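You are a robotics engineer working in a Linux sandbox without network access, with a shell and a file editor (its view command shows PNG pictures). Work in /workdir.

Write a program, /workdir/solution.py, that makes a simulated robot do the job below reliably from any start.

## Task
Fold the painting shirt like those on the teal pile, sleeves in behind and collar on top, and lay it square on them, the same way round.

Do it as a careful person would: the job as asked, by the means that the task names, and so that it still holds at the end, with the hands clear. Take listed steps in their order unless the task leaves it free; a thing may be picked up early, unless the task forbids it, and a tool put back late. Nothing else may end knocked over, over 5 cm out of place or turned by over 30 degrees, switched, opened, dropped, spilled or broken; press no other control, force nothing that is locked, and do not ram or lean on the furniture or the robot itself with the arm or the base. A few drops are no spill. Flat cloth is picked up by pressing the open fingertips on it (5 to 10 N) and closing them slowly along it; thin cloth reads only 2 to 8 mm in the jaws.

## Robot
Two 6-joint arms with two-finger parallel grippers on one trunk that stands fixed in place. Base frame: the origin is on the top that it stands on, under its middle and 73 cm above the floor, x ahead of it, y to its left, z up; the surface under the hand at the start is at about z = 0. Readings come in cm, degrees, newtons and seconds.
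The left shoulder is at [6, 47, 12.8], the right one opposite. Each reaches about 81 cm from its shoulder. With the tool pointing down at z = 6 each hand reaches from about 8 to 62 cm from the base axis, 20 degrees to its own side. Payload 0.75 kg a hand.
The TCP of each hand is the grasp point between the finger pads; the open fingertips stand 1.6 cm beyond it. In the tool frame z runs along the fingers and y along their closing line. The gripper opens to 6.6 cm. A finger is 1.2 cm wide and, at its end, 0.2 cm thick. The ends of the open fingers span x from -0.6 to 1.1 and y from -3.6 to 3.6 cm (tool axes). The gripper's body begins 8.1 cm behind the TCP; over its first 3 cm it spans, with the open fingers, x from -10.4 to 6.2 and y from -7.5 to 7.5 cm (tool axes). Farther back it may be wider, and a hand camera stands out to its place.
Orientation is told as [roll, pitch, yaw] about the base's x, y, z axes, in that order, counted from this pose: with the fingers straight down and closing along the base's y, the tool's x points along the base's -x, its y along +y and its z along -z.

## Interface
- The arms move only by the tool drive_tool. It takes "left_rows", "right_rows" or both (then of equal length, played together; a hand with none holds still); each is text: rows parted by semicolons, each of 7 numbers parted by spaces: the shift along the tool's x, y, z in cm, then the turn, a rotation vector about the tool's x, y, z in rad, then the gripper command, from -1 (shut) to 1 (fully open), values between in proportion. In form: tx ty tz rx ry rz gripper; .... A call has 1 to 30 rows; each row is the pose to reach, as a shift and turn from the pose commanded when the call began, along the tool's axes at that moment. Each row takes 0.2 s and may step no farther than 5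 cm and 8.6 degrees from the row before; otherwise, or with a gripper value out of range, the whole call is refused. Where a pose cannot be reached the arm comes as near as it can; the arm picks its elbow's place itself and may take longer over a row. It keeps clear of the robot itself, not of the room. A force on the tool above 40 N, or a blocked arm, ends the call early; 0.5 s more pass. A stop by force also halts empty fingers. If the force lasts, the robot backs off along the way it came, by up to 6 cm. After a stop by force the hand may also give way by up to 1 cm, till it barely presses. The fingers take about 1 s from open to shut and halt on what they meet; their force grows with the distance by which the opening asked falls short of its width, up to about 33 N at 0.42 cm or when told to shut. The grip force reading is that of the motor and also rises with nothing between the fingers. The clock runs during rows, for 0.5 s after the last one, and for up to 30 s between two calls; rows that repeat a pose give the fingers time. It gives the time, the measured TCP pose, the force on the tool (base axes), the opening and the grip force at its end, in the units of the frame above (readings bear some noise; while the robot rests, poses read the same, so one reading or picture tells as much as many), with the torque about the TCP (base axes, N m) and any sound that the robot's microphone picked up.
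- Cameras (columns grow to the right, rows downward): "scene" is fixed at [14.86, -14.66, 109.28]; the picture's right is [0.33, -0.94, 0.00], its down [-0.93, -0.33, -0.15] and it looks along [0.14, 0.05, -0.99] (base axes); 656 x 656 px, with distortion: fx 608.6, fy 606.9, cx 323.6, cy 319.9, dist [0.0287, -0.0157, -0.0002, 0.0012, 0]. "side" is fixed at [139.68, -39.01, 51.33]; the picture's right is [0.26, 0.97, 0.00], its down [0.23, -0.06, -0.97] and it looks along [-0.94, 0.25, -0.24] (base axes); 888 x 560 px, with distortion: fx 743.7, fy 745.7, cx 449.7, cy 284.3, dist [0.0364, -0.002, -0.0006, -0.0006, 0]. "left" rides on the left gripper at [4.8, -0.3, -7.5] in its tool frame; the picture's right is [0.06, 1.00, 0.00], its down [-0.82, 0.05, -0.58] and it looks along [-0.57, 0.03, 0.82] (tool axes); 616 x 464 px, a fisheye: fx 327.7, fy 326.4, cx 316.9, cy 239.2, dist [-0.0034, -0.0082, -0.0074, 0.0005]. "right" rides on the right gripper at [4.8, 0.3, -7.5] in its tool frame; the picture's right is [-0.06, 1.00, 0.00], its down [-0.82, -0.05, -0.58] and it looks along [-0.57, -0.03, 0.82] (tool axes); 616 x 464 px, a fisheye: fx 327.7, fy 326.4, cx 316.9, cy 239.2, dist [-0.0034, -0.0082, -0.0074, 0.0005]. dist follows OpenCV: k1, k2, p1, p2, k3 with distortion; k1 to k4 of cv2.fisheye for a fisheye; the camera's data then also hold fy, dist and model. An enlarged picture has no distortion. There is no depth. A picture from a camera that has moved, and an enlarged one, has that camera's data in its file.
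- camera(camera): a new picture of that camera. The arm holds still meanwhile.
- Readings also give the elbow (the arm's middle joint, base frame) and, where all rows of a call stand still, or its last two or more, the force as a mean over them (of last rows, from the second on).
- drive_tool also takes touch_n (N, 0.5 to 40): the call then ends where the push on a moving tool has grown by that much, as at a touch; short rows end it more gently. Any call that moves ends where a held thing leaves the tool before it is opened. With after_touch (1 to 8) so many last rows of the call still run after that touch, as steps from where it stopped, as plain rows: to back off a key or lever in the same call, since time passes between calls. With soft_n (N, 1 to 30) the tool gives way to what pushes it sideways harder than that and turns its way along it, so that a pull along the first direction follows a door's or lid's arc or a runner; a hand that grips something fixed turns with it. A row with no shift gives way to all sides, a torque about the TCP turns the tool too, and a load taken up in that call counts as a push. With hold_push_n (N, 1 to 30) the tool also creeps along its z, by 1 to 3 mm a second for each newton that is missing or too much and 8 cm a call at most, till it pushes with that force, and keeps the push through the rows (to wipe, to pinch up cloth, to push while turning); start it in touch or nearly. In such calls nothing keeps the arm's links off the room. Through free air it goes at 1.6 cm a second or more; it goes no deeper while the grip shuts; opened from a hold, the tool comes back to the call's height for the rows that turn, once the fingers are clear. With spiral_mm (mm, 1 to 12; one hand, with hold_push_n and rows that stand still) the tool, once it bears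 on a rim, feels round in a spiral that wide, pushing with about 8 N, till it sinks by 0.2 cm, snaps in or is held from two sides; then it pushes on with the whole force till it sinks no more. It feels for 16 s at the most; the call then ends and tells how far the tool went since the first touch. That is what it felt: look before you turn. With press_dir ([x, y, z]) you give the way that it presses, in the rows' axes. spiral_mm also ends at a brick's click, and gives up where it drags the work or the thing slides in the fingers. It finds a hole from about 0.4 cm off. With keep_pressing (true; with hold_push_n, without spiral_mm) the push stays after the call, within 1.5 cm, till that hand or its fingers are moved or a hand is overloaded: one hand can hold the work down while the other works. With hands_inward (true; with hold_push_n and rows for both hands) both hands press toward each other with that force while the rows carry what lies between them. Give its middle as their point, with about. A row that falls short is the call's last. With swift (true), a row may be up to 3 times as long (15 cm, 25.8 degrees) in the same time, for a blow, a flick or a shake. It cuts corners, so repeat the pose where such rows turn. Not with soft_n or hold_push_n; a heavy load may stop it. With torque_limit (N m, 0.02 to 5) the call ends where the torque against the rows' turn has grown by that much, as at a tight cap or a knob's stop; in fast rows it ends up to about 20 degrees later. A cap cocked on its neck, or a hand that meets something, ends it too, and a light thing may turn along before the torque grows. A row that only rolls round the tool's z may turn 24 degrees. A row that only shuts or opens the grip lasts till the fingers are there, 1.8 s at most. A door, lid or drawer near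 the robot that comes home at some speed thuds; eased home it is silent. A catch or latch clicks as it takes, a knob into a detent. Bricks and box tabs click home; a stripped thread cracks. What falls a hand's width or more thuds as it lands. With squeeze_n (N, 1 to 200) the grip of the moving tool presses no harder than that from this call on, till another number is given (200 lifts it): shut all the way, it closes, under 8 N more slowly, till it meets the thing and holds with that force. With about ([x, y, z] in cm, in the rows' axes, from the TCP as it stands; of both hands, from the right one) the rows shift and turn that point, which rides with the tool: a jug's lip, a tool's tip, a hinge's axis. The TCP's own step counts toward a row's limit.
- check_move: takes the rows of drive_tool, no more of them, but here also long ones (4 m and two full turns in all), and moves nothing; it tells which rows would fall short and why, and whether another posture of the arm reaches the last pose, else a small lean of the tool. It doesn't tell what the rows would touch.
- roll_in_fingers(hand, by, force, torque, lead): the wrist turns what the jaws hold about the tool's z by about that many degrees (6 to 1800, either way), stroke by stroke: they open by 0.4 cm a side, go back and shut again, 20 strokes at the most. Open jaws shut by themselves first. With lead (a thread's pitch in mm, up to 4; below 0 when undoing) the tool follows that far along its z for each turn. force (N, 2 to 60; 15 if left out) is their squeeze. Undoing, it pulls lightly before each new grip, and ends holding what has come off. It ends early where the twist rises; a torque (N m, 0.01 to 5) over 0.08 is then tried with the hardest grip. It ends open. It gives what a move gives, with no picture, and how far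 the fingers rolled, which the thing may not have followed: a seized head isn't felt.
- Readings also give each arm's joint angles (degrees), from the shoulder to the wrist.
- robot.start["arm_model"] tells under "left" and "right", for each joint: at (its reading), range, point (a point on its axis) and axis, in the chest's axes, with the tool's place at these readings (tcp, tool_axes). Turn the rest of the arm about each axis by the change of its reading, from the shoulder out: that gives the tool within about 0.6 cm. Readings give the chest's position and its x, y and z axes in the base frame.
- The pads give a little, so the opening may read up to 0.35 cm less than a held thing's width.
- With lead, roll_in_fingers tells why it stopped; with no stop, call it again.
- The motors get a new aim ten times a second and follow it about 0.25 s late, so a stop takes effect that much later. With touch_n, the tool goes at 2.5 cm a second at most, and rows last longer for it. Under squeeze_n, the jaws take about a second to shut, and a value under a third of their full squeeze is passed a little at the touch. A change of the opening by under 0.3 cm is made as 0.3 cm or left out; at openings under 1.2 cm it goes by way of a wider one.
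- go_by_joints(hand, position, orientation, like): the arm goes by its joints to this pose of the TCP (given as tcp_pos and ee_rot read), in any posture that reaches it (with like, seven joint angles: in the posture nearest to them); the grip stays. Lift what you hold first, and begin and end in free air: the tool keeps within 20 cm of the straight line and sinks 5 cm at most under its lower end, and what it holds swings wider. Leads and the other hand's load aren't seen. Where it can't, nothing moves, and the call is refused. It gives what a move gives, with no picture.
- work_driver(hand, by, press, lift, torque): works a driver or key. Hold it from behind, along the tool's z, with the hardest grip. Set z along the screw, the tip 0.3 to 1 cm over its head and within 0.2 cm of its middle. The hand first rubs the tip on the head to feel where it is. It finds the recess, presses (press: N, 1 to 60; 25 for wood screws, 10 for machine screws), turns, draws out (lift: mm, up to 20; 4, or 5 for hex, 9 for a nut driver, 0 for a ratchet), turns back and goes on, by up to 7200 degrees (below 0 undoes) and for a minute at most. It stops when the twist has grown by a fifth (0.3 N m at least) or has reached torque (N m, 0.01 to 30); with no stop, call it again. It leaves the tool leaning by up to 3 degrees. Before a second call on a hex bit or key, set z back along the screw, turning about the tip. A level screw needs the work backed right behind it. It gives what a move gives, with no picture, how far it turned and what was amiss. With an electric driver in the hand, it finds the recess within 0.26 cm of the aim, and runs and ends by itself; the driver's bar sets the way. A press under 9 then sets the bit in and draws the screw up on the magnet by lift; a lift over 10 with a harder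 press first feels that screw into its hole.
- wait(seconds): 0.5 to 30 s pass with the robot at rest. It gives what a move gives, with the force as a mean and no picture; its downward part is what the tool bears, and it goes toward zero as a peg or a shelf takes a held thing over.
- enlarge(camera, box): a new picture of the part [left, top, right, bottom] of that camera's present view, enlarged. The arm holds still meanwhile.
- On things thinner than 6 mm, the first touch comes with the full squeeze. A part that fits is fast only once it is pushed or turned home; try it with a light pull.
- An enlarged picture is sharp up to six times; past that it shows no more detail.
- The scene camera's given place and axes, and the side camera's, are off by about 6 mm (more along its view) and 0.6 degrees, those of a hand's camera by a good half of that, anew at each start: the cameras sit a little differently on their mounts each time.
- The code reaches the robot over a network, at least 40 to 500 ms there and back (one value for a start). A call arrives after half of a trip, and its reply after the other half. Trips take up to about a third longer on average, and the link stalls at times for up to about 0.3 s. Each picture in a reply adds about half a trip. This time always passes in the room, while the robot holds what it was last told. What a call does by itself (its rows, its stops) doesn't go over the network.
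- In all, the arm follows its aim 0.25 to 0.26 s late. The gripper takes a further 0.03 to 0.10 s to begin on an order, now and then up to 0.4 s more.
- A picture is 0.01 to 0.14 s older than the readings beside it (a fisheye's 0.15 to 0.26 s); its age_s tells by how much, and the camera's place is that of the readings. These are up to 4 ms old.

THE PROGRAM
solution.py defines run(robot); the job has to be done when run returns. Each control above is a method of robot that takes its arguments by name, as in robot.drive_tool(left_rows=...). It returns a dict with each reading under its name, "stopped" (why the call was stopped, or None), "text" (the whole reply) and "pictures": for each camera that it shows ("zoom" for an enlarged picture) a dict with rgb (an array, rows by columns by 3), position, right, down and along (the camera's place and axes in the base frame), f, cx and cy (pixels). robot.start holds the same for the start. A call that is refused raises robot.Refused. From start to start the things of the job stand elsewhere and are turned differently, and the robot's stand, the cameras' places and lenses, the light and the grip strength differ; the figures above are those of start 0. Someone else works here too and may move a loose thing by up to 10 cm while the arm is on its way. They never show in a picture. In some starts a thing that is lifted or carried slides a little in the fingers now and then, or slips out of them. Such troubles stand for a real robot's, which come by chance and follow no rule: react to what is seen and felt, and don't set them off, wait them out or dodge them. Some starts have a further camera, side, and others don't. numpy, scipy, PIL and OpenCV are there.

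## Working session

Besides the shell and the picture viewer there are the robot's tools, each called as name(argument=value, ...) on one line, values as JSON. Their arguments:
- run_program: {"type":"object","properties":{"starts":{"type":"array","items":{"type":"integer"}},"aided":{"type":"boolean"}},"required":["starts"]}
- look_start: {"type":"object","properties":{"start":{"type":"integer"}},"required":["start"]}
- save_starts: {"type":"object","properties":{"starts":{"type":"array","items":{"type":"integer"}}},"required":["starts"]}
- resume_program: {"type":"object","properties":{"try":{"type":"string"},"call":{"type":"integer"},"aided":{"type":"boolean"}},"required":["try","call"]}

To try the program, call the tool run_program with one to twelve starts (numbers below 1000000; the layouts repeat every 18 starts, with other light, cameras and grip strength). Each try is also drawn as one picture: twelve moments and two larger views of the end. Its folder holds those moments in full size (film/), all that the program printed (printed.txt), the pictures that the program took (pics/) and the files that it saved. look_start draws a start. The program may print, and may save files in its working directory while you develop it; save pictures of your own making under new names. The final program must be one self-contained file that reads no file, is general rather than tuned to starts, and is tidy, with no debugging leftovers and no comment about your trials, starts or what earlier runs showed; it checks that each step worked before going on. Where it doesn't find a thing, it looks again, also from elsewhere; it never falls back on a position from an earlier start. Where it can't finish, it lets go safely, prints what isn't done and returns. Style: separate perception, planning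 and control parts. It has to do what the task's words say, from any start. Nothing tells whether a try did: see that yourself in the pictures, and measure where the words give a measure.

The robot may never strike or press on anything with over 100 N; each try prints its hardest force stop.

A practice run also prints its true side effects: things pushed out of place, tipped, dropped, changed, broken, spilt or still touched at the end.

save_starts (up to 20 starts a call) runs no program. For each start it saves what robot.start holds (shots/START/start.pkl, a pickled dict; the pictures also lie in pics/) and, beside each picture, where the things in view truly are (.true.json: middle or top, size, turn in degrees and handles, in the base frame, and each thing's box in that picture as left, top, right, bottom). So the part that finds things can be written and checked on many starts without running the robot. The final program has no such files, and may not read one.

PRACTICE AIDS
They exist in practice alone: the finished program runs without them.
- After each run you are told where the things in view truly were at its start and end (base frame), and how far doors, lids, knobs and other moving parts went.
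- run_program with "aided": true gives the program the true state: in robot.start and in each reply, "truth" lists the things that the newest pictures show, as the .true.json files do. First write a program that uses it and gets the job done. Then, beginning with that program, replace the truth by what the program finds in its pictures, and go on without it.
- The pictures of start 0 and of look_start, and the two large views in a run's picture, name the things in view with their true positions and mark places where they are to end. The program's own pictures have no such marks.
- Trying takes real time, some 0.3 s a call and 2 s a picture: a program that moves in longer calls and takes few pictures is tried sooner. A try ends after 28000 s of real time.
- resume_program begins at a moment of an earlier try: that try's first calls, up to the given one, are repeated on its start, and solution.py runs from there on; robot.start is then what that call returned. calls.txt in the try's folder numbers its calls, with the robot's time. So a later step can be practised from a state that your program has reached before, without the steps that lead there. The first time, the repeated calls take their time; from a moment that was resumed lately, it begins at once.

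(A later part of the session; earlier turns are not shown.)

```bash
cd /workdir; cat dev/s1_head.py dev/s3_control.py
```

```text
"""Spread a crumpled shirt, fold it like those on the pile and lay it on them.

Lengths are in cm and angles in degrees, in the base frame, unless said otherwise.
"""
import re
from dataclasses import dataclass

import cv2
import numpy as np
from scipy import ndimage, optimize
from scipy.spatial.transform import Rotation

HANDS = ("left", "right")
SIDE = {"left": 1.0, "right": -1.0}


class Setback(Exception):
    """A step did not work; the shirt has to be looked at again."""


class Missed(Setback):
    """The jaws shut on nothing."""


def unit(vector):
    vector = np.asarray(vector, float)
    return vector / max(np.linalg.norm(vector), 1e-9)


def direction(angle):
    return np.array([np.cos(np.radians(angle)), np.sin(np.radians(angle))])


def bearing(vector):
    return np.degrees(np.arctan2(vector[1], vector[0]))


def wrapped(angle, period=360.0):
    return (angle + period / 2) % period - period / 2


def at_height(point, z):
    return np.array([point[0], point[1], z], float)


def turn_matrix(rotation_vector):
    return Rotation.from_rotvec(rotation_vector).as_matrix()


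@dataclass(frozen=True)
class Place:
    """Where a flat thing lies: a point on it, and the way from its collar toward its other end."""
    origin: np.ndarray
    heading: float

    @property
    def axes(self):
        return np.array([direction(self.heading), direction(self.heading + 90.0)])

    def point(self, ahead, left=0.0):
        return self.points([ahead, left])

    def points(self, local):
        return self.origin + np.asarray(local, float) @ self.axes

    def local(self, points):
        return (np.asarray(points, float) - self.origin) @ self.axes.T

    def moved_like(self, before, after):
        """This place after the rigid motion that takes before to after."""
        return Place(after.points(before.local(self.origin)), self.heading + after.heading - before.heading)

    def differs(self, other):
        return np.linalg.norm(self.origin - other.origin), abs(wrapped(self.heading - other.heading))
# ---------------------------------------------------------------------------
# Control: arm geometry
# ---------------------------------------------------------------------------

SHOULDER = {hand: np.array([6.0, 47.0 * SIDE[hand], 12.8]) for hand in HANDS}
TOOL_DOWN = np.diag([-1.0, 1.0, -1.0])
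WRIST_TO_TCP = 20.0
WRIST_REACH = 57.0
WRIST_ROLL = 163.0
FINGERTIP = 1.6
FULL_OPENING = 6.6
ARM_LENGTH = 60.6
COLUMN_CLEARANCE = 19.0
LONGEST_ROW = 4.9
PARKED = {"left": (29.0, 56.0, 31.0), "right": (30.0, -48.0, 28.0)}
EXTRA_LEANS = np.array([(x, y) for x in range(-90, 91, 2) for y in range(-90, 91, 2) if np.hypot(x, y) <= 90], float)


@dataclass
class Pose:
    position: np.ndarray
    axes: np.ndarray

    def shifted(self, shift):
        return Pose(self.position + np.asarray(shift, float), self.axes)

    def toward(self, other, share):
        turn = Rotation.from_matrix(self.axes.T @ other.axes).as_rotvec()
        return Pose(self.position + share * (other.position - self.position),
                    self.axes @ turn_matrix(share * turn))

    def angle_to(self, other):
        return np.degrees(Rotation.from_matrix(self.axes.T @ other.axes).magnitude())

    @property
    def tip(self):
        return self.position + FINGERTIP * self.axes[:, 2]

    @property
    def yaw(self):
        """The turn about the vertical that remains once the lean is taken out."""
        upright = Rotation.align_vectors([[0, 0, -1.0]], [self.axes[:, 2]])[0].as_matrix() @ self.axes
        return bearing(-upright[:2, 0])

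    @property
    def lean(self):
        return np.degrees(np.arccos(np.clip(-self.axes[2, 2], -1.0, 1.0))) * unit(self.axes[:2, 2])


def outward(hand, point):
    return unit(np.asarray(point, float)[:2] - SHOULDER[hand][:2])


def tool_pose(tip, yaw, lean=(0.0, 0.0)):
    """The pose with the fingertips at tip, closing across yaw, and pointing lean degrees off straight down."""
    axes = turn_matrix(np.radians([lean[1], -lean[0], 0.0])) @ turn_matrix([0, 0, np.radians(yaw)]) @ TOOL_DOWN
    return Pose(np.asarray(tip, float) - FINGERTIP * axes[:, 2], axes)


def pointing(leans):
    """The direction of the fingers for each lean."""
    angle = np.radians(np.linalg.norm(leans, axis=-1, keepdims=True))
    return np.concatenate([np.radians(leans) * np.sinc(angle / np.pi), -np.cos(angle)], axis=-1)


def within_reach(hand, tip, fingers, spare=0.0):
    """For each finger direction, whether the wrist is neither too far out, too near the robot nor bent too far."""
    wrist = np.asarray(tip, float) - (WRIST_TO_TCP + FINGERTIP) * fingers
    arm = wrist - SHOULDER[hand]
    length, span = np.linalg.norm(arm, axis=1), np.linalg.norm(arm[:, :2], axis=1)
    aside = SIDE[hand] * wrist[:, 1]
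    clear = wrist[:, 0] > 17.8 - 0.25 * aside
    slope = np.arctan2(span, arm[:, 2]) + np.arccos(np.minimum(length / ARM_LENGTH, 1.0))
    bend = np.sin(slope) * np.sum(arm[:, :2] * fingers[:, :2], axis=1) / span + np.cos(slope) * fingers[:, 2]
    body = np.asarray(tip, float) - 11.0 * fingers - SHOULDER[hand]
    clear &= np.linalg.norm(body[:, :2], axis=1) > COLUMN_CLEARANCE
    return clear & (length > 16.0) & (length < WRIST_REACH - spare) & (bend > np.cos(np.radians(118.0)))


def leaning_pose(hand, tip, yaw, lean=(0.0, 0.0), level=False):
    """tool_pose with the least further lean that the arm needs, or None; level keeps the fingertips equally high."""
    way = bearing(outward(hand, tip))
    yaw = way + np.clip(yaw - way if abs(yaw - way) < 215.0 else wrapped(yaw - way), -WRIST_ROLL, WRIST_ROLL)
    leans = np.asarray(lean, float) + EXTRA_LEANS
    cost = np.linalg.norm(EXTRA_LEANS, axis=1)
    if level:
        askew = np.abs(leans @ direction(yaw + 90.0))
        cost = np.where((askew < 12.0) & (np.linalg.norm(leans, axis=1) < 52.0), cost + 6.0 * askew, np.inf)
    cost[~within_reach(hand, tip, pointing(leans))] = np.inf
    best = np.argmin(cost)
    return tool_pose(tip, yaw, leans[best]) if np.isfinite(cost[best]) else None


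def hand_pose(hand, tip, yaw, lean=(0.0, 0.0), level=False):
    pose = leaning_pose(hand, tip, yaw, lean, level)
    if pose is None:
        raise Setback(f"the {hand} hand can't reach {np.round(tip, 1)}")
    return pose


def arm_joints(hand, pose):
    """How far the shoulder and the elbow are bent, and how far out the wrist is."""
    arm = pose.position - WRIST_TO_TCP * pose.axes[:, 2] - SHOULDER[hand]
    half, span = np.arccos(min(np.linalg.norm(arm) / ARM_LENGTH, 1.0)), np.linalg.norm(arm[:2])
    return np.degrees([np.arctan2(span, arm[2]) - half, 2.0 * half]), span


@dataclass(frozen=True)
class Slack:
    """Friction holds the shoulder and the elbow back while they lift, so the command has to lead the hand."""
    lifting: tuple = (0.0, 0.0)
    lead: tuple = (0.0, 0.0, 0.0)

    def after(self, hand, last, pose):
        (bends, span), radial = arm_joints(hand, pose), at_height(outward(hand, pose.position), 0.0)
        lifting = np.clip(self.lifting + (arm_joints(hand, last)[0] - bends) / 0.8, 0.0, 1.0)
        lags = np.radians([0.0156 * span - 0.6, -0.15] + lifting * [0.0414 * span + 0.6, 1.1])
        elbow = SHOULDER[hand] + ARM_LENGTH / 2 * np.dot(direction(bends[0]), [[0.0, 0.0, 1.0], radial])
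        change = np.cross(np.cross(radial, [0.0, 0.0, 1.0]), lags @ (pose.position - [SHOULDER[hand], elbow])) - self.lead
        room = max(LONGEST_ROW - np.linalg.norm(pose.position - last.position), 0.0)
        return Slack(lifting, self.lead + unit(change) * min(np.linalg.norm(change), room))


def jaw_yaw(hand, point, closing, near=None):
    """The yaw, nearest to near or to the arm's own direction, at which the jaws close along the given line."""
    near = bearing(outward(hand, point)) if near is None else near
    return near + wrapped(bearing(closing) + 90.0 - near, 180.0)


# ---------------------------------------------------------------------------
# Control: motion
# ---------------------------------------------------------------------------

class Arms:
    """Moves the hands along paths given in the base frame."""

    ROWS_PER_CALL = 30
    TURN_PER_ROW = 8.0
    PRESS_DEPTH = 0.6
    LOOK_HEIGHT = 4.5
    FIRM_GRIP = 0.205

    def __init__(self, robot):
        self.robot = robot
        self.reading = robot.start if "time" in robot.start else robot.wait(seconds=0.5)
        self.offset = {hand: np.zeros(3) for hand in HANDS}
        self.aim = {hand: self.pose(hand) for hand in HANDS}
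        self.slack = {hand: Slack() for hand in HANDS}
        self.jaws = {hand: self.opening(hand) if self.opening(hand) > 1.5 else 0.0 for hand in HANDS}

    def pose(self, hand):
        turn = Rotation.from_euler("xyz", self.reading[f"{hand}_ee_rot"], degrees=True)
        return Pose(self.reading[f"{hand}_tcp_pos"] - self.offset[hand], turn.as_matrix() @ TOOL_DOWN)

    def register(self, hand, shift):
        """Notes by how much this hand's readings are off from the top view, where it now works."""
        self.aim[hand] = self.aim[hand].shifted(self.offset[hand] - at_height(shift, 0.0))
        self.offset[hand] = at_height(shift, 0.0)

    def reachable(self, hand, pose):
        """The pose itself, or the same fingertips with the lean that the arm needs."""
        tip = pose.tip + self.offset[hand]
        if within_reach(hand, tip, pose.axes[None, :, 2], spare=-1.5)[0]:
            return pose
        leaning = leaning_pose(hand, tip, pose.yaw, pose.lean)
        return pose if leaning is None else leaning.shifted(-self.offset[hand])

    def opening(self, hand):
        return self.reading[f"{hand}_opening"]

    def drive(self, steps, **options):
        """One call with a list of (pose, jaw opening) for each hand; returns how many of the rows were run."""
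        rows, slacks = {}, {}
        for hand, sequence in steps.items():
            last, slack = self.aim[hand], self.slack[hand]
            start, numbers, slacks[hand] = last.shifted(slack.lead), [], []
            for pose, jaws in sequence:
                slack, last = slack if "hold_push_n" in options else slack.after(hand, last, pose), pose
                slacks[hand].append(slack)
                numbers.append((*start.axes.T @ (pose.position + slack.lead - start.position),
                                *Rotation.from_matrix(start.axes.T @ pose.axes).as_rotvec(),
                                2.0 * jaws / FULL_OPENING - 1.0))
            rows[f"{hand}_rows"] = "; ".join(" ".join(f"{value:.4f}" for value in row) for row in numbers)
        self.reading = self.robot.drive_tool(**rows, **options)
        short = re.search(r"(\w+) hand out of reach.*?row (\d+)", self.reading["text"])
        done = int(short[2]) if short else len(next(iter(steps.values())))
        for hand, sequence in steps.items():
            (self.aim[hand], self.jaws[hand]), self.slack[hand] = sequence[done - 1], slacks[hand][done - 1]
            if self.reading["stopped"] or (short and short[1] == hand):
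                self.aim[hand], self.slack[hand] = self.pose(hand), Slack()
        return done

    def subdivided(self, stops, step):
        """The stops, each a pose for every hand, with as many more between them as rows of that length need."""
        last, rows = self.aim, []
        for stop in stops:
            count = int(np.ceil(max(max(np.linalg.norm(pose.position - last[hand].position) / step,
                                        last[hand].angle_to(pose) / self.TURN_PER_ROW, 1.0)
                                    for hand, pose in stop.items()) - 1e-6))
            rows += [{hand: last[hand].toward(pose, (k + 1) / count) for hand, pose in stop.items()}
                     for k in range(count)]
            last = stop
        return rows

    def follow(self, paths, step=4.0, jaws=None, **options):
        """Runs through equally long lists of poses, one list a hand, at about step cm a row."""
        stops = self.subdivided([dict(zip(paths, poses)) for poses in zip(*paths.values())], step)
        stops = [{hand: self.reachable(hand, pose) for hand, pose in stop.items()} for stop in stops]
        shortfalls = 0
        while stops:
            stops = self.subdivided(stops, min(step + 1.5, LONGEST_ROW))
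            rows = stops[:self.ROWS_PER_CALL]
            done = self.drive({hand: [(row[hand], self.jaws[hand] if jaws is None else jaws) for row in rows]
                               for hand in paths}, **options)
            shortfalls += done < len(rows)
            if self.reading["stopped"] or shortfalls > 6:
                raise Setback(self.reading["stopped"] or "the way is out of reach")
            stops = stops[done:]

    def move(self, poses, **options):
        self.follow({hand: [pose] for hand, pose in poses.items()}, **options)

    def set_jaws(self, hands, opening, rows=1, **options):
        self.drive({hand: [(self.aim[hand], self.jaws[hand] + (opening - self.jaws[hand]) * (k + 1) / rows)
                           for k in range(rows)] for hand in hands}, **options)

    def settle(self, poses):
        """Takes out what the soft joints leave of the way, sideways; returns the poses to ask for."""
        return {hand: pose.shifted(0.8 * (pose.position - self.pose(hand).position) * [1, 1, 0])
                for hand, pose in poses.items()}

    def arrive(self, paths, **options):
        """Follows the paths and then makes up for what the hands have fallen short by."""
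        self.follow(paths, **options)
        self.move(self.settle({hand: path[-1] for hand, path in paths.items()}))

    def pinch(self, pinches, push=6.0):
        """Presses the open fingertips on the cloth and shuts them along it; returns where they took hold."""
        poses = {hand: pinch.pose for hand, pinch in pinches.items()}
        opening = max(pinch.opening for pinch in pinches.values())
        self.move({hand: pose.shifted([0, 0, 3.0]) for hand, pose in poses.items()}, step=1.5, jaws=opening)
        self.move({hand: pose.shifted([0, 0, 1.0]) for hand, pose in self.settle(poses).items()}, step=1.5)
        self.set_jaws(poses, opening, 5, hold_push_n=push)
        grips = {hand: Pose(self.pose(hand).position - at_height(pinch.out * opening / 2, 0.0), pinch.pose.axes)
                 for hand, pinch in pinches.items()}
        done = self.drive({hand: [(self.aim[hand].shifted(at_height(-pinch.out * share * opening / 2, 0.0)),
                                   opening * (1 - share)) for share in (0.25, 0.5, 0.75, 1.0)]
                           for hand, pinch in pinches.items()}, hold_push_n=push)
        if done < 4 or self.reading["stopped"]:
            self.set_jaws(poses, 0.0, 2)
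        else:
            for hand in poses:
                sunk = self.pose(hand).position[2] - self.PRESS_DEPTH - self.aim[hand].position[2]
                self.aim[hand] = self.aim[hand].shifted([0, 0, sunk])
        if not all(self.holds(hand) and self.opening(hand) > self.FIRM_GRIP for hand in poses):
            raise Missed("the jaws took too little cloth")
        return grips

    def slide(self, paths, push=4.0):
        """Presses the fingertips on the cloth at the paths' first poses and takes it along them."""
        self.hover({hand: path[0] for hand, path in paths.items()}, 1.2, jaws=1.5)
        self.set_jaws(paths, 1.5, 6, hold_push_n=push)
        self.drive({hand: [(pose.shifted([0, 0, 1.2]), 1.5) for pose in path[1:]] for hand, path in paths.items()},
                   hold_push_n=push)
        self.move({hand: self.aim[hand].shifted([0, 0, 8.0]) for hand in paths}, step=2.5)

    def holds(self, hand):
        return self.jaws[hand] == 0.0 and 0.07 < self.opening(hand) < 2.0

    def check_grips(self, hands):
        for hand in hands:
            if not self.holds(hand):
                raise Setback(f"the cloth has slipped out of the {hand} hand")

    def release(self, strokes, opening=2.2, rise=8.0):
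        """Opens the jaws, strokes the pinched edge flat along the given shifts and lifts the hands."""
        self.set_jaws(strokes, opening, 2)
        self.follow({hand: [hand_pose(hand, self.aim[hand].tip + at_height(stroke, up), self.aim[hand].yaw,
                                      self.aim[hand].lean) for up in (0.3, rise)]
                     for hand, stroke in strokes.items()}, step=2.0)

    def go(self, hand, pose):
        """Goes by the joints through free air, which also makes the commanded pose a known one again."""
        self.register(hand, (0.0, 0.0))
        turn = Rotation.from_matrix(pose.axes @ TOOL_DOWN).as_euler("xyz", degrees=True)
        way = bearing(outward(hand, pose.position))
        posture = [-way, 0.0, 0.0, 90.0, 0.0, 70.0, wrapped(pose.yaw - way)]
        try:
            self.reading = self.robot.go_by_joints(hand=hand, position=pose.position.tolist(),
                                                   orientation=turn.tolist(), like=[float(a) for a in posture])
        except self.robot.Refused as refusal:
            raise Setback(str(refusal)) from refusal
        self.aim[hand], self.slack[hand] = self.pose(hand) if self.reading["stopped"] else pose, Slack()

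    def hover(self, poses, height, jaws=FULL_OPENING):
        """Brings the hands over the poses, and down to that height above them."""
        for hand, pose in sorted(poses.items(), key=lambda item: item[1].tip[0]):
            self.go(hand, hand_pose(hand, at_height(pose.tip, 14.0), pose.yaw, pose.lean))
        self.follow({hand: [pose.shifted([0, 0, height + 5.0]), pose.shifted([0, 0, height])]
                     for hand, pose in poses.items()}, step=3.0, jaws=jaws)

    def park(self, hands=HANDS):
        """Takes the hands out of the way; first the one that is farther out, as the other would run into it."""
        for hand in sorted(hands, key=lambda hand: -self.aim[hand].position[0]):
            pose = hand_pose(hand, PARKED[hand], 0.0)
            if np.linalg.norm(self.aim[hand].position - pose.position) > 0.1:
                self.go(hand, pose)
```

```bash
cd /workdir; cat dev/s4_plan.py
```

```text
# ---------------------------------------------------------------------------
# Planning: sliding the pile
# ---------------------------------------------------------------------------

PUSH_HAND = "left"
PUSH_LEAN = 15.0
PUSH_HEIGHT = 1.2
PUSH_RUN_UP = 3.0
FRICTION_RADIUS = 8.6
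LANE_START = 35.0
ROBOT_FEET = ((np.zeros(2), 4.5), (SHOULDER["left"][:2], 11.5))


@dataclass(frozen=True)
class Push:
    """An arc along which two fingertips can slide the pile without losing it; way is counted from its heading."""
    start: Place
    way: float
    length: float
    turn: float

    @classmethod
    def between(cls, start, end):
        chord, turn = end.origin - start.origin, wrapped(end.heading - start.heading)
        return cls(start, bearing(chord) - start.heading - turn / 2,
                   max(np.linalg.norm(chord) / np.sinc(turn / 360.0), 1e-3), turn)

    def place(self, share=1.0):
        turn = share * self.turn
        chord = share * self.length * np.sinc(turn / 360.0) * direction(self.start.heading + self.way + turn / 2)
        return Place(self.start.origin + chord, self.start.heading + turn)

    @property
    def slant(self):
        return wrapped(self.way, 90.0)

    @property
    def face(self):
        """Half the depth and half the width of the pile as seen by the fingers."""
        return PILE_HALF if round((self.way - self.slant) / 90.0) % 2 == 0 else PILE_HALF[::-1]

    @property
    def contact(self):
        """Where the line of the needed force meets the pushed side, to the left of its middle."""
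        lever = -np.radians(self.turn) / self.length * FRICTION_RADIUS ** 2
        return lever / np.cos(np.radians(self.slant)) - self.face[0] * np.tan(np.radians(self.slant))

    @property
    def cost(self):
        return 15.0 + self.length + 0.4 * abs(self.slant) + 0.15 * self.contact ** 2

    def fingers(self, share, back=0.0):
        """The point between the fingertips, and the way they push."""
        place, limit = self.place(share), self.face[1] - 5.2
        facing = Place(place.origin, place.heading + self.way - self.slant)
        return facing.point(-self.face[0] - 0.8 - back, np.clip(self.contact, -limit, limit)), facing.heading

    def stages(self):
        return [(0.0, PUSH_RUN_UP)] + [(share, 0.0) for share in np.linspace(0, 1, 7)] + [(1.0, PUSH_RUN_UP)]

    def steady(self):
        return abs(self.slant) < 21.0 and abs(self.contact) < self.face[1] - 4.0

    def clear(self, bounds, cloth):
        for share, back in self.stages():
            place, (tip, way) = self.place(share), self.fingers(share, back)
            if np.any(place.origin > np.maximum(bounds, self.start.origin + 0.01)):
                return False
            if any(outside(place, PILE_HALF, foot) < min(radius + 1.0, outside(self.start, PILE_HALF, foot) - 0.3)
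                   for foot, radius in ROBOT_FEET):
                return False
            if len(cloth) and share > 0.3 and outside(place, PILE_HALF, cloth).min() < 1.0:
                return False
            leans = np.outer([PUSH_LEAN, 2.0], direction(way))
            if not within_reach(PUSH_HAND, at_height(tip, PUSH_HEIGHT), pointing(leans)).any():
                return False
        return True


def plan_pushes(start, goals, bounds, cloth=(), most=3):
    """The cheapest few pushes that take the pile to one of the goals (place, cost), or None.

    bounds limits the x and y of its middle, so that it stays on the table; cloth holds points to keep off.
    """
    fringe = [(0.0, [])]
    for count in range(most):
        options = []
        for cost, pushes in fringe:
            for goal, extra in goals:
                last = Push.between(pushes[-1].place() if pushes else start, goal)
                if last.steady():
                    options.append((cost + last.cost + extra, pushes + [last]))
        for _, pushes in sorted(options, key=lambda option: option[0]):
            if all(push.clear(bounds, cloth) for push in pushes[::-1]):
                return pushes
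        lengths = np.arange(3.0, 28.0, 2.0 + 2.0 * count)
        fringe = [(cost + push.cost, pushes + [push])
                  for cost, pushes in fringe if not pushes or pushes[-1].clear(bounds, cloth)
                  for way in (0.0, 90.0, 180.0, 270.0) for bend in np.linspace(-4.8, 4.8, 9 - 4 * min(count, 1))
                  for length in lengths
                  for push in [Push(pushes[-1].place() if pushes else start, way, length, bend * length)]
                  if push.steady() and count + 1 < most]
    return None


def docked(place, spare=0.0):
    """Whether the pile's collar end faces the middle of the table, with room for the packet in line with it."""
    lane = place.point(-LANE_START)
    return (62.0 + 2 * spare < place.heading < 108.0 - 2 * spare and 23.0 + spare < lane[0] < 42.0 - spare
            and -6.0 + spare < lane[1] < 11.0 - spare)


def dock_goals():
    places = [Place(np.array([x, y]), heading) for x in (30.0, 33.0, 36.0, 39.0, 41.0)
              for y in (32.0, 35.0, 38.0, 41.0) for heading in (70.0, 77.0, 84.0, 92.0)]
    return [(place, 0.5 * np.linalg.norm(place.origin - [36.0, 36.0]) + 0.1 * place.heading)
            for place in places if docked(place, 2.5)]


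def goals_near(place, shift=1.2, turn=5.0):
    return [(Place(place.origin + [x * shift, y * shift], place.heading + k * turn), 4.0 * (abs(x) + abs(y) + abs(k)))
            for x in (-1, 0, 1) for y in (-1, 0, 1) for k in (-1, 0, 1)]


# ---------------------------------------------------------------------------
# Planning: pinches and the ways that the cloth is taken along
# ---------------------------------------------------------------------------

OTHER = {"left": "right", "right": "left"}
HEM_GRIP = 37.0
HALF_FOLD_LINE = 24.0
TRAIL = 15.0

# The hands' x, z, forward lean and slack: the hem swings out and is drawn back over the table, face down.
LIFT = ((36.0, 20.0, 0.0, 0.0), (40.0, 38.0, 10.0, 0.0), (44.0, 46.0, 25.0, 0.0))
SWING = ((52.0, 41.0, 50.0, 0.0), (56.0, 39.0, 85.0, 0.0), (56.0, 35.0, 80.0, 0.0), (46.0, 31.0, 80.0, 0.0),
         (36.0, 20.0, 65.0, 0.0))
LANDING = ((28.0, 11.0, 35.0, 0.0), (24.0, 7.5, 20.0, 1.5), (20.5, 3.5, 10.0, 3.5), (18.5, 1.3, 5.0, 4.0),
           (14.3, 1.0, 0.0, 0.0))

# How far the grip is past the pile's middle, its height and its lean toward the collar.
CLIMB = ((-17.0, 7.0, 20.0), (-13.5, 11.0, 30.0), (-7.0, 11.0, 30.0), (-2.0, 8.8, 20.0), (3.0, 7.2, 10.0))


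@dataclass
class Pinch:
    """A pinch of an edge: one fingertip stays on the cloth at spot, and the other sweeps the edge toward it."""
    pose: Pose
    spot: np.ndarray
    out: np.ndarray
    opening: float


def edge_pinch(hand, edge, out, inside, opening, lean=(0.0, 0.0), near=None, z=0.0):
    out = unit(out)
    spot = np.asarray(edge, float) - inside * out
    middle = spot + out * opening / 2
    pose = hand_pose(hand, at_height(middle, z), jaw_yaw(hand, middle, out, near), lean, level=True)
    return Pinch(pose, spot, out, opening)


def lean_apart(hand, distance):
    """The lean that keeps two grippers clear of each other whose fingertips are so far apart."""
    return np.array([0.0, -SIDE[hand]]) * np.clip(2.6 * (26.5 - distance), 0.0, 32.0)


def shoulder_pinches(neckline, reaches):
    """A pinch for each hand on the shoulders, so far along them, and how far out it is in the open shirt."""
    edges = sorted(((*neckline.shoulder(side, along), along) for side, along in reaches.items()),
                   key=lambda edge: -edge[0][1])
    apart = np.linalg.norm(edges[0][0] - edges[1][0]) - 2.0
    pinches, offsets = {}, {}
    for hand, (point, out, along) in zip(HANDS, edges):
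        pinches[hand] = edge_pinch(hand, point, out, 2.7, 4.6, lean_apart(hand, apart), near=-75.0 * SIDE[hand])
        offsets[hand] = SIDE[hand] * (resampled(HALF_SHIRT, [along])[0, 1] - 0.5)
    return pinches, offsets


def lay_paths(offsets, middle, stages):
    """The stages as poses of the hands that hold the shoulders; a little slack lets the sleeves land outward."""
    apart = offsets["left"] - offsets["right"]
    return {hand: [hand_pose(hand, [x, middle + offset - SIDE[hand] * slack, z],
                             -90.0 * SIDE[hand],
                             lean_apart(hand, apart - 2 * slack) * np.cos(np.radians(lean)) + [lean, 0.0])
                   for x, z, lean, slack in stages]
            for hand, offset in offsets.items()}


def lengthwise(place):
    return abs(place.heading) < 25.0 and place.origin[0] < 15.0 and abs(place.origin[1]) < 14.0


def working_place(own, aside):
    """Where the shirt should lie to have its own side folded: shifted toward the hand that has to reach across."""
    return Place(np.array([6.0, -SIDE[own] * aside]), 0.0)


def slide_paths(spread, goal):
    """Two fingertips pressed on the leading side, near its ends, take the shirt to the goal."""
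    place = spread.place
    far = "left" if goal.point(25.0)[1] > place.point(25.0)[1] else "right"
    side = SIDE[far]
    spots = {far: (36.0, side * (min(spread.side(side, 36.0), HEM[1]) - 2.2)), OTHER[far]: (7.5, side * 7.2)}
    length = max(np.linalg.norm(goal.points(spot) - place.points(spot)) for spot in spots.values())
    stages = [Place(place.origin + share * (goal.origin - place.origin),
                    place.heading + share * (goal.heading - place.heading))
              for share in np.linspace(0.0, 1.0, 2 + int(length / 1.5))]
    paths = {}
    for hand, spot in spots.items():
        ends = [hand_pose(hand, at_height(end.points(spot), 0.3), bearing(outward(hand, goal.points(spot))))
                for end in (place, goal)]
        lean = max((end.lean for end in ends), key=np.linalg.norm)
        paths[hand] = [hand_pose(hand, at_height(stage.points(spot), 0.3), ends[1].yaw, lean) for stage in stages]
    return paths


def first_feasible(plan, choices):
    """The plan for the first of the choices that the arms can carry out."""
    for choice in choices[:-1]:
        try:
            return plan(*choice)
        except Setback:
            continue
    return plan(*choices[-1])


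def side_pinches(spread, own):
    """The own hand takes the cuff; the other reaches across for the side, near the hem."""
    side, place = SIDE[own], spread.place

    def across(ahead, slant):
        edge = place.point(ahead, side * spread.side(side, ahead))
        return edge_pinch(OTHER[own], edge, direction(place.heading + side * slant), 2.7, 4.6, z=0.2)

    return {own: edge_pinch(own, place.points(spread.cuff(side)), [-0.1, side] @ place.axes, 2.2, 4.6),
            OTHER[own]: first_feasible(across, [(HEM_GRIP - short, slant) for short in (0.0, 3.0)
                                                for slant in (118.0, 130.0, 140.0)])}


def side_fold_paths(place, goal, own, grips, line):
    """Pulls the shirt from place to goal by the side that is held, and turns that side over about the line."""
    side, paths = SIDE[own], {}
    for hand, grip in grips.items():
        ahead, out = place.local(grip.tip[:2])
        radius, rest = side * out - line, 1.4 if hand == own else 1.7
        stages = [(place, radius - 0.2, 2.0), (goal, radius - 0.2, 2.0)]
        stages += [(goal, radius * np.cos(angle), 0.9 * radius * np.sin(angle) + rest * angle / np.pi)
                   for angle in np.radians([35, 60, 90, 120, 145, 165, 180])]
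        paths[hand] = [hand_pose(hand, at_height(where.point(ahead, side * (line + beyond)), z), grip.yaw, grip.lean)
                       for where, beyond, z in stages]
    return paths


def collar_pinches(strip):
    pinches = {}
    for hand in HANDS:
        side = SIDE[hand]
        out, along = [-0.9, 0.42 * side] @ strip.place.axes, [-0.42, -0.9 * side] @ strip.place.axes
        pinches[hand] = edge_pinch(hand, strip.place.point(strip.top(7.5 * side), 7.5 * side), out, 3.0, 4.6,
                                   26.0 * along)
    return pinches


def half_fold_paths(strip, grips):
    """Arcs that take the collar's tips a little past the hem."""
    paths = {}
    for hand, grip in grips.items():
        ahead, out = strip.place.local(grip.tip[:2])
        span = 2.0 * (HALF_FOLD_LINE - ahead)
        paths[hand] = [hand_pose(hand, at_height(strip.place.point(ahead + span * share, out),
                                                 2.3 * share + 0.4 * span * max(np.sin(np.pi * share), 0.0) ** 0.8),
                                 grip.yaw + 50.0 * SIDE[hand] * share,
                                 (1.0 - share) * grip.lean + share * np.array([0.0, -32.0 * SIDE[hand]]))
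                       for share in (0.08, 0.2, 0.35, 0.5, 0.65, 0.8, 0.92, 1.0)]
    return paths


def fold_pinch(packet, z=0.0):
    place = packet.place
    return edge_pinch(PUSH_HAND, place.point(packet.half[0]), direction(place.heading), 2.6, 5.0,
                      near=place.heading % 360.0 - 90.0, z=z)


def tow_path(packet, grip, pile):
    """Takes the packet by its fold, like a cart by its shaft, to the start of the lane in line with the pile."""
    heading = packet.place.heading
    axle = grip.tip[:2] - TRAIL * direction(heading)
    goal = pile.point(-LANE_START)
    course = min((bearing(goal - axle) + back for back in (0.0, 180.0)),
                 key=lambda way: abs(wrapped(way - heading)) + abs(wrapped(pile.heading - way)))
    course = heading + wrapped(course - heading) if np.linalg.norm(goal - axle) > 4.0 else heading
    final = course + wrapped(pile.heading - course)
    stops = ([(axle, way) for way in np.linspace(heading, course, 2 + int(abs(course - heading) / 10))]
             + [(goal, way) for way in np.linspace(course, final, 2 + int(abs(final - course) / 10))])
    return [hand_pose(PUSH_HAND, at_height(point + TRAIL * direction(way), 1.8), grip.yaw + way - heading)
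            for point, way in stops]


def climb_path(packet, grip, pile):
    """Up over the pile's collar end and along it, till the packet's middle is over the pile's."""
    ahead, aside = packet.place.local(grip.tip[:2])
    yaw = grip.yaw + wrapped(pile.heading - packet.place.heading)
    return [hand_pose(PUSH_HAND, at_height(pile.point(past, aside), z), yaw, -lean * direction(pile.heading))
            for past, z, lean in CLIMB + ((ahead, PILE_TOP + 1.8, 3.0),)]


def viewing_pose(hand, target):
    """A pose from which the hand's camera looks down on the target past the fingers, widest along x if it can."""
    choices = [(np.hypot(x, y) + 0.3 * turn - 1.6 * distance, -SIDE[hand] * (90.0 - turn), (x, y), distance)
               for x in range(-36, 37, 9) for y in range(-36, 37, 9) for turn in (0, 30, 60, 90)
               for distance in (54.0, 46.0, 38.0)]
    for _, yaw, lean, distance in sorted(choices):
        axes = tool_pose([0, 0, 0], yaw, lean).axes
        sight = axes @ [-np.sin(np.radians(8.0)), 0.0, np.cos(np.radians(8.0))]
        tip = at_height(target, 0.0) - distance * sight + axes @ [-4.8, 0.0, 7.5 + FINGERTIP]
        if tip[0] > 14.0 and abs(tip[1]) < 58.0 and within_reach(hand, tip + [-1.0, 0.0, 0.5], axes[None, :, 2])[0]:
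            return tool_pose(tip, yaw, lean)
    return None
```

```bash
cd /workdir; cat dev/s5_job.py
```

```text
# ---------------------------------------------------------------------------
# Control: looking
# ---------------------------------------------------------------------------

class Eyes:
    """Takes top views with the scene camera, and with the hands' cameras where that one doesn't see."""

    SHOWN_TIPS = ({"left": (42.0, 16.0, 14.0), "right": (23.0, -5.0, 14.0)},
                  {"left": (23.0, 8.0, 14.0), "right": (44.0, -6.0, 14.0)})
    SEARCH = ((30.0, -20.0), (32.0, 45.0), (30.0, 15.0), (12.0, -15.0), (12.0, 18.0))

    def __init__(self, robot, arms):
        self.robot, self.arms = robot, arms
        self.error = np.zeros(6)

    def picture(self, camera):
        return self.robot.camera(camera=camera)["pictures"][camera]

    def calibrate(self):
        """Shows the scene camera the fingertips, to learn how it sits."""
        tips, pixels = [], []
        self.arms.set_jaws(HANDS, 0.0)
        for places in self.SHOWN_TIPS:
            for hand, tip in places.items():
                way = outward(hand, tip)
                self.arms.go(hand, hand_pose(hand, tip, bearing(way), 70.0 * way))
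            camera = self.picture("scene")
            for pose in map(self.arms.pose, HANDS):
                tip = pose.tip + 0.25 * pose.axes[:, 0]
                pixel = find_fingertip(camera, tip, pose.axes[:, 2])
                if pixel is not None:
                    tips.append(tip)
                    pixels.append(pixel)
            self.arms.park()
        if tips:
            self.error = mounting_error(camera, np.array(tips), np.array(pixels))
        self.arms.set_jaws(HANDS, FULL_OPENING)

    def from_above(self, z):
        self.arms.park()
        return TopView.of(adjusted(self.picture("scene"), self.error), z)

    def from_hand(self, view, target, z):
        """The view with its gaps around the target filled in by the nearer hand's camera."""
        hand = "left" if target[1] > 8.0 else "right"
        pose = viewing_pose(hand, target)
        if pose is None:
            return view
        self.arms.go(hand, pose)
        self.arms.set_jaws([hand], FULL_OPENING)
        camera = self.picture(hand)
        self.arms.park()
        return view.filled_in(TopView.of(matched(camera, view, z), z))

    def shirt(self, pile, z=0.5):
        """A view that shows the whole shirt, and its mask."""
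        view, search = self.from_above(z), iter(self.SEARCH)
        for _ in range(2):
            while view.shirt(pile) is None:
                target = next(search, None)
                if target is None:
                    raise Setback("the shirt is nowhere to be seen")
                view = self.from_hand(view, target, z)
            gap = view.cut_off(view.shirt(pile))
            if len(gap) < 12:
                break
            view = self.from_hand(view, gap.mean(axis=0), z)
        return view, view.shirt(pile)

    def aim_at(self, poses, mask, z=0.3):
        """Brings the hands close over the poses, and lets their own cameras tell where the cloth's edge is."""
        self.arms.hover(poses, self.arms.LOOK_HEIGHT)
        for hand, pose in poses.items():
            self.arms.register(hand, edge_shift(self.picture(hand), mask, pose.tip[:2], z))

    def stack(self, near=None, z=PILE_TOP):
        """The place of the topmost folded shirt, or None."""
        view = self.from_above(z)
        for target in ([] if near is None else [near.origin]) + [self.SEARCH[1], self.SEARCH[2], None]:
            place = find_stack(view, near)
            if target is None or (place is not None and whole_flower(view, place)):
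                return place
            view = self.from_hand(view, target if place is None else place.origin, z)


# ---------------------------------------------------------------------------
# The job
# ---------------------------------------------------------------------------

def worst(faults):
    name = max(faults, key=faults.get)
    return name, faults[name]


class Job:
    ATTEMPTS = 1
    SPREADING_MOVES = 7

    def __init__(self, robot):
        self.arms = Arms(robot)
        self.eyes = Eyes(robot, self.arms)
        self.pile = None
        self.pile_home = None

    def run(self):
        self.arms.park()
        self.eyes.calibrate()
        self.pile = self.eyes.stack()
        if self.pile is None:
            raise Setback("the pile is nowhere to be seen")
        place = self.spread_out()
        place = self.retried(self.fold_side, place, "left", ())
        place = self.retried(self.fold_side, place, "right", (1,))
        self.retried(self.fold_in_half, place)
        self.dock_pile()
        self.retried(self.lay_on_pile)
        self.return_pile()

    def retried(self, step, *arguments):
        """Does the step, anew if its pinch takes no cloth."""
        for _ in range(3):
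            try:
                return step(*arguments)
            except Missed:
                self.let_go()
        raise Setback("the jaws take no cloth")

    def let_go(self):
        """Sets down whatever is held and lifts the open hands."""
        for step in (self.set_down, self.lift_off):
            try:
                step()
            except Setback as setback:
                print(f"While letting go: {setback}")

    def set_down(self):
        """Lowers cloth that hangs from the hands, drawing it out on the table."""
        held = [hand for hand in HANDS if self.arms.holds(hand) and self.arms.pose(hand).tip[2] > 14.0]
        if len(held) == 1:
            self.lift_off([OTHER[held[0]]])
            self.arms.park([OTHER[held[0]]])
        if held:
            start = 14.0 if len(held) == 2 else -8.0
            self.arms.follow({hand: [hand_pose(hand, point, -90.0 * SIDE[hand]) for point in (
                (38.0, SIDE[hand] * start, min(self.arms.pose(hand).tip[2], 36.0)), (24.0, SIDE[hand] * 15.0, 2.0))]
                for hand in held})

    def lift_off(self, hands=HANDS):
        self.arms.set_jaws(hands, 4.0, 2)
        low = [hand for hand in hands if self.arms.aim[hand].tip[2] < 13.0]
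        if low:
            self.arms.move({hand: self.arms.aim[hand].shifted([0, 0, 9.0]) for hand in low}, step=2.5)

    def pinch(self, pinches, mask, z=0.3):
        self.eyes.aim_at({hand: pinch.pose for hand, pinch in pinches.items()}, mask, z)
        return self.arms.pinch(pinches)

    def spread_out(self):
        """Gets the shirt to lie open and face down, with its collar toward the robot; returns its place."""
        for _ in range(self.SPREADING_MOVES):
            view, mask = self.eyes.shirt(self.pile)
            neckline = find_neckline(mask)
            if area(mask) > 900.0:
                spread = fit_shirt(view, mask, np.arange(0.0, 360.0, 60.0))
                faults = open_faults(view, spread)
                if worst(faults)[1] < 1.0 and lengthwise(spread.place):
                    return spread.place
                if neckline.misfit > 0.28 and faults["body"] < 6.0:
                    neckline = Neckline(spread.place, 0.0, neckline.edge)
            try:
                if neckline.misfit < 0.3:
                    self.lay_out(view, mask, neckline)
                else:
                    self.draw_apart(mask, *outer_tips(mask)[0])
            except Setback as setback:
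                print(f"Spreading anew: {setback}")
                self.let_go()
        raise Setback("the shirt doesn't lie open")

    def draw_apart(self, mask, tip, out):
        """Drags the heap to the right by a tip, which brings out the shoulders."""
        hand = "right" if np.linalg.norm(tip - SHOULDER["right"][:2]) < 60.0 else "left"
        grip = self.pinch({hand: edge_pinch(hand, tip, out, 3.0, 5.0)}, mask)[hand]
        end = min(-19.0, tip[1] - 20.0)
        yaw = grip.yaw + np.clip(wrapped(-90.0 - bearing(out)), -60.0, 60.0) if hand == "right" else -80.0
        self.arms.follow({hand: [hand_pose(hand, at_height(grip.tip, 6.0), grip.yaw, grip.lean)]
                          + [hand_pose(hand, point, yaw) for point in
                             ((28.0, tip[1] - 12.0, 7.0), (28.0, end + 2.0, 5.0), (28.0, end, 1.5))]})
        self.arms.release({hand: [0.0, -1.0]}, opening=4.0, rise=10.0)

    def lay_out(self, view, mask, neckline):
        """Lifts the shirt by its shoulders and lays it down again."""
        reaches = {side: clean_shoulder(view, neckline, side) for side in (1, -1)}
        pinches, offsets = shoulder_pinches(neckline, reaches)
        grips = self.pinch(pinches, mask)
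        corners = self.pile.points(PILE_HALF * [[-1, -1], [0, -1]])
        middle = np.clip(corners[:, 1].min() - 29.0, -3.0, 0.0)
        self.arms.follow({hand: [hand_pose(hand, at_height(grips[hand].tip, 8.0), grips[hand].yaw, grips[hand].lean)]
                          + path for hand, path in lay_paths(offsets, middle, LIFT).items()})
        self.arms.check_grips(HANDS)
        self.arms.follow(lay_paths(offsets, middle, SWING + LANDING), step=3.0)
        self.arms.release({hand: [-3.0, 2.4 * SIDE[hand]] for hand in HANDS}, opening=2.6)

    def locate(self, heading, folded):
        spread = fit_shirt(*self.eyes.shirt(self.pile), (heading - 12.0, heading + 12.0), folded)
        for side in folded:
            side_fold_faults(spread, side)
        return spread

    def slide_shirt(self, spread, goal):
        self.arms.slide(slide_paths(spread, goal))

    def fold_side(self, place, own, folded):
        """Folds the own hand's side in, given which sides are folded already; returns the shirt's new place."""
        spread, start, goal = self.locate(place.heading, folded), working_place(own, 9.0), working_place(own, 3.0)
        for _ in range(2):
            if max(np.linalg.norm(spread.place.point(ahead) - start.point(ahead)) for ahead in (0.0, HEM_GRIP)) > 3.0:
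                self.slide_shirt(spread, start)
                spread = self.locate(start.heading, folded)
        grips = self.pinch(side_pinches(spread, own), spread.mask, 0.5)
        paths = side_fold_paths(spread.place, goal, own, grips, FOLD_LINE)
        self.arms.follow({hand: path[:2] for hand, path in paths.items()}, step=2.0)
        if not all(map(self.arms.holds, HANDS)):
            raise Missed("the side has slipped out of the jaws")
        self.arms.arrive({hand: path[2:] for hand, path in paths.items()}, step=2.5)
        self.arms.check_grips(HANDS)
        self.arms.release({hand: [0.0, -2.0 * SIDE[own]] @ goal.axes for hand in HANDS})
        return goal

    def fold_in_half(self, place):
        strip = fit_strip(Spread(place, self.eyes.shirt(self.pile)[1]))
        strip_faults(strip)
        grips = self.pinch(collar_pinches(strip), strip.mask)
        self.arms.arrive(half_fold_paths(strip, grips), step=2.5)
        self.arms.check_grips(HANDS)
        self.arms.release({hand: [3.0, 0.6 * SIDE[hand]] @ strip.place.axes for hand in HANDS})

    def packet(self):
        view, mask = self.eyes.shirt(self.pile, 1.5)
        packet = fit_packet(view, mask)
        if packet is None:
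            raise Setback("the flower isn't on top")
        packet_faults(packet)
        return packet, mask

    def push(self, push):
        stages = [push.fingers(share, back) for share, back in push.stages()]
        yaw = jaw_yaw(PUSH_HAND, stages[4][0], direction(stages[4][1] + 90.0)) - stages[4][1]
        poses = [hand_pose(PUSH_HAND, at_height(tip, PUSH_HEIGHT), yaw + way, PUSH_LEAN * direction(way))
                 for tip, way in stages]
        self.arms.hover({PUSH_HAND: poses[0]}, 0.0)
        self.arms.follow({PUSH_HAND: poses[1:]}, step=1.2)
        self.arms.move({PUSH_HAND: poses[-1].shifted([0, 0, 11.0])})

    def slide_pile(self, goals, arrived, top, cloth=(), z=PILE_TOP):
        """Pushes the pile till it has arrived, following it by the shirt on its top, whose place is given."""
        bounds = np.maximum([41.5, 42.0], self.pile_home.origin + 1.5)
        for _ in range(6):
            if arrived(self.pile):
                return
            pushes = plan_pushes(self.pile, goals, bounds, cloth)
            if pushes is None:
                raise Setback("there is no way to slide the pile")
            self.push(pushes[0])
            expected = top.moved_like(self.pile, pushes[0].place())
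            found = self.eyes.stack(expected, z) or expected
            self.pile, top = self.pile.moved_like(top, found), found
        raise Setback("the pile doesn't go where it is pushed")

    def dock_pile(self):
        _, mask = self.packet()
        self.pile = self.pile_home = self.eyes.stack(self.pile)
        self.slide_pile(dock_goals(), docked, self.pile, outline(mask)[::4])

    def lay_on_pile(self):
        packet, mask = self.packet()
        grip = self.pinch({PUSH_HAND: fold_pinch(packet)}, mask, 1.5)[PUSH_HAND]
        self.arms.arrive({PUSH_HAND: tow_path(packet, grip, self.pile)}, step=2.5)
        self.peek()
        self.arms.arrive({PUSH_HAND: climb_path(packet, grip, self.pile)}, step=2.5)
        self.peek()
        self.arms.check_grips([PUSH_HAND])
        shift = at_height(direction(self.pile.heading), 0.0)
        self.arms.drive({PUSH_HAND: [(self.arms.aim[PUSH_HAND].shifted(shift * opening / 2), opening)
                                     for opening in (1.5, 3.0)]})
        self.arms.move({PUSH_HAND: self.arms.aim[PUSH_HAND].shifted([0, 0, 9.0])}, step=2.0)

    def peek(self):
        pass

    def return_pile(self):
        top = self.eyes.stack(self.pile, PILE_TOP + 3.0) or self.pile
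        self.slide_pile(goals_near(self.pile_home),
                        lambda place: np.all(np.less(place.differs(self.pile_home), (3.0, 15.0))), top, z=PILE_TOP + 3.0)


def run(robot):
    Job(robot).run()
```

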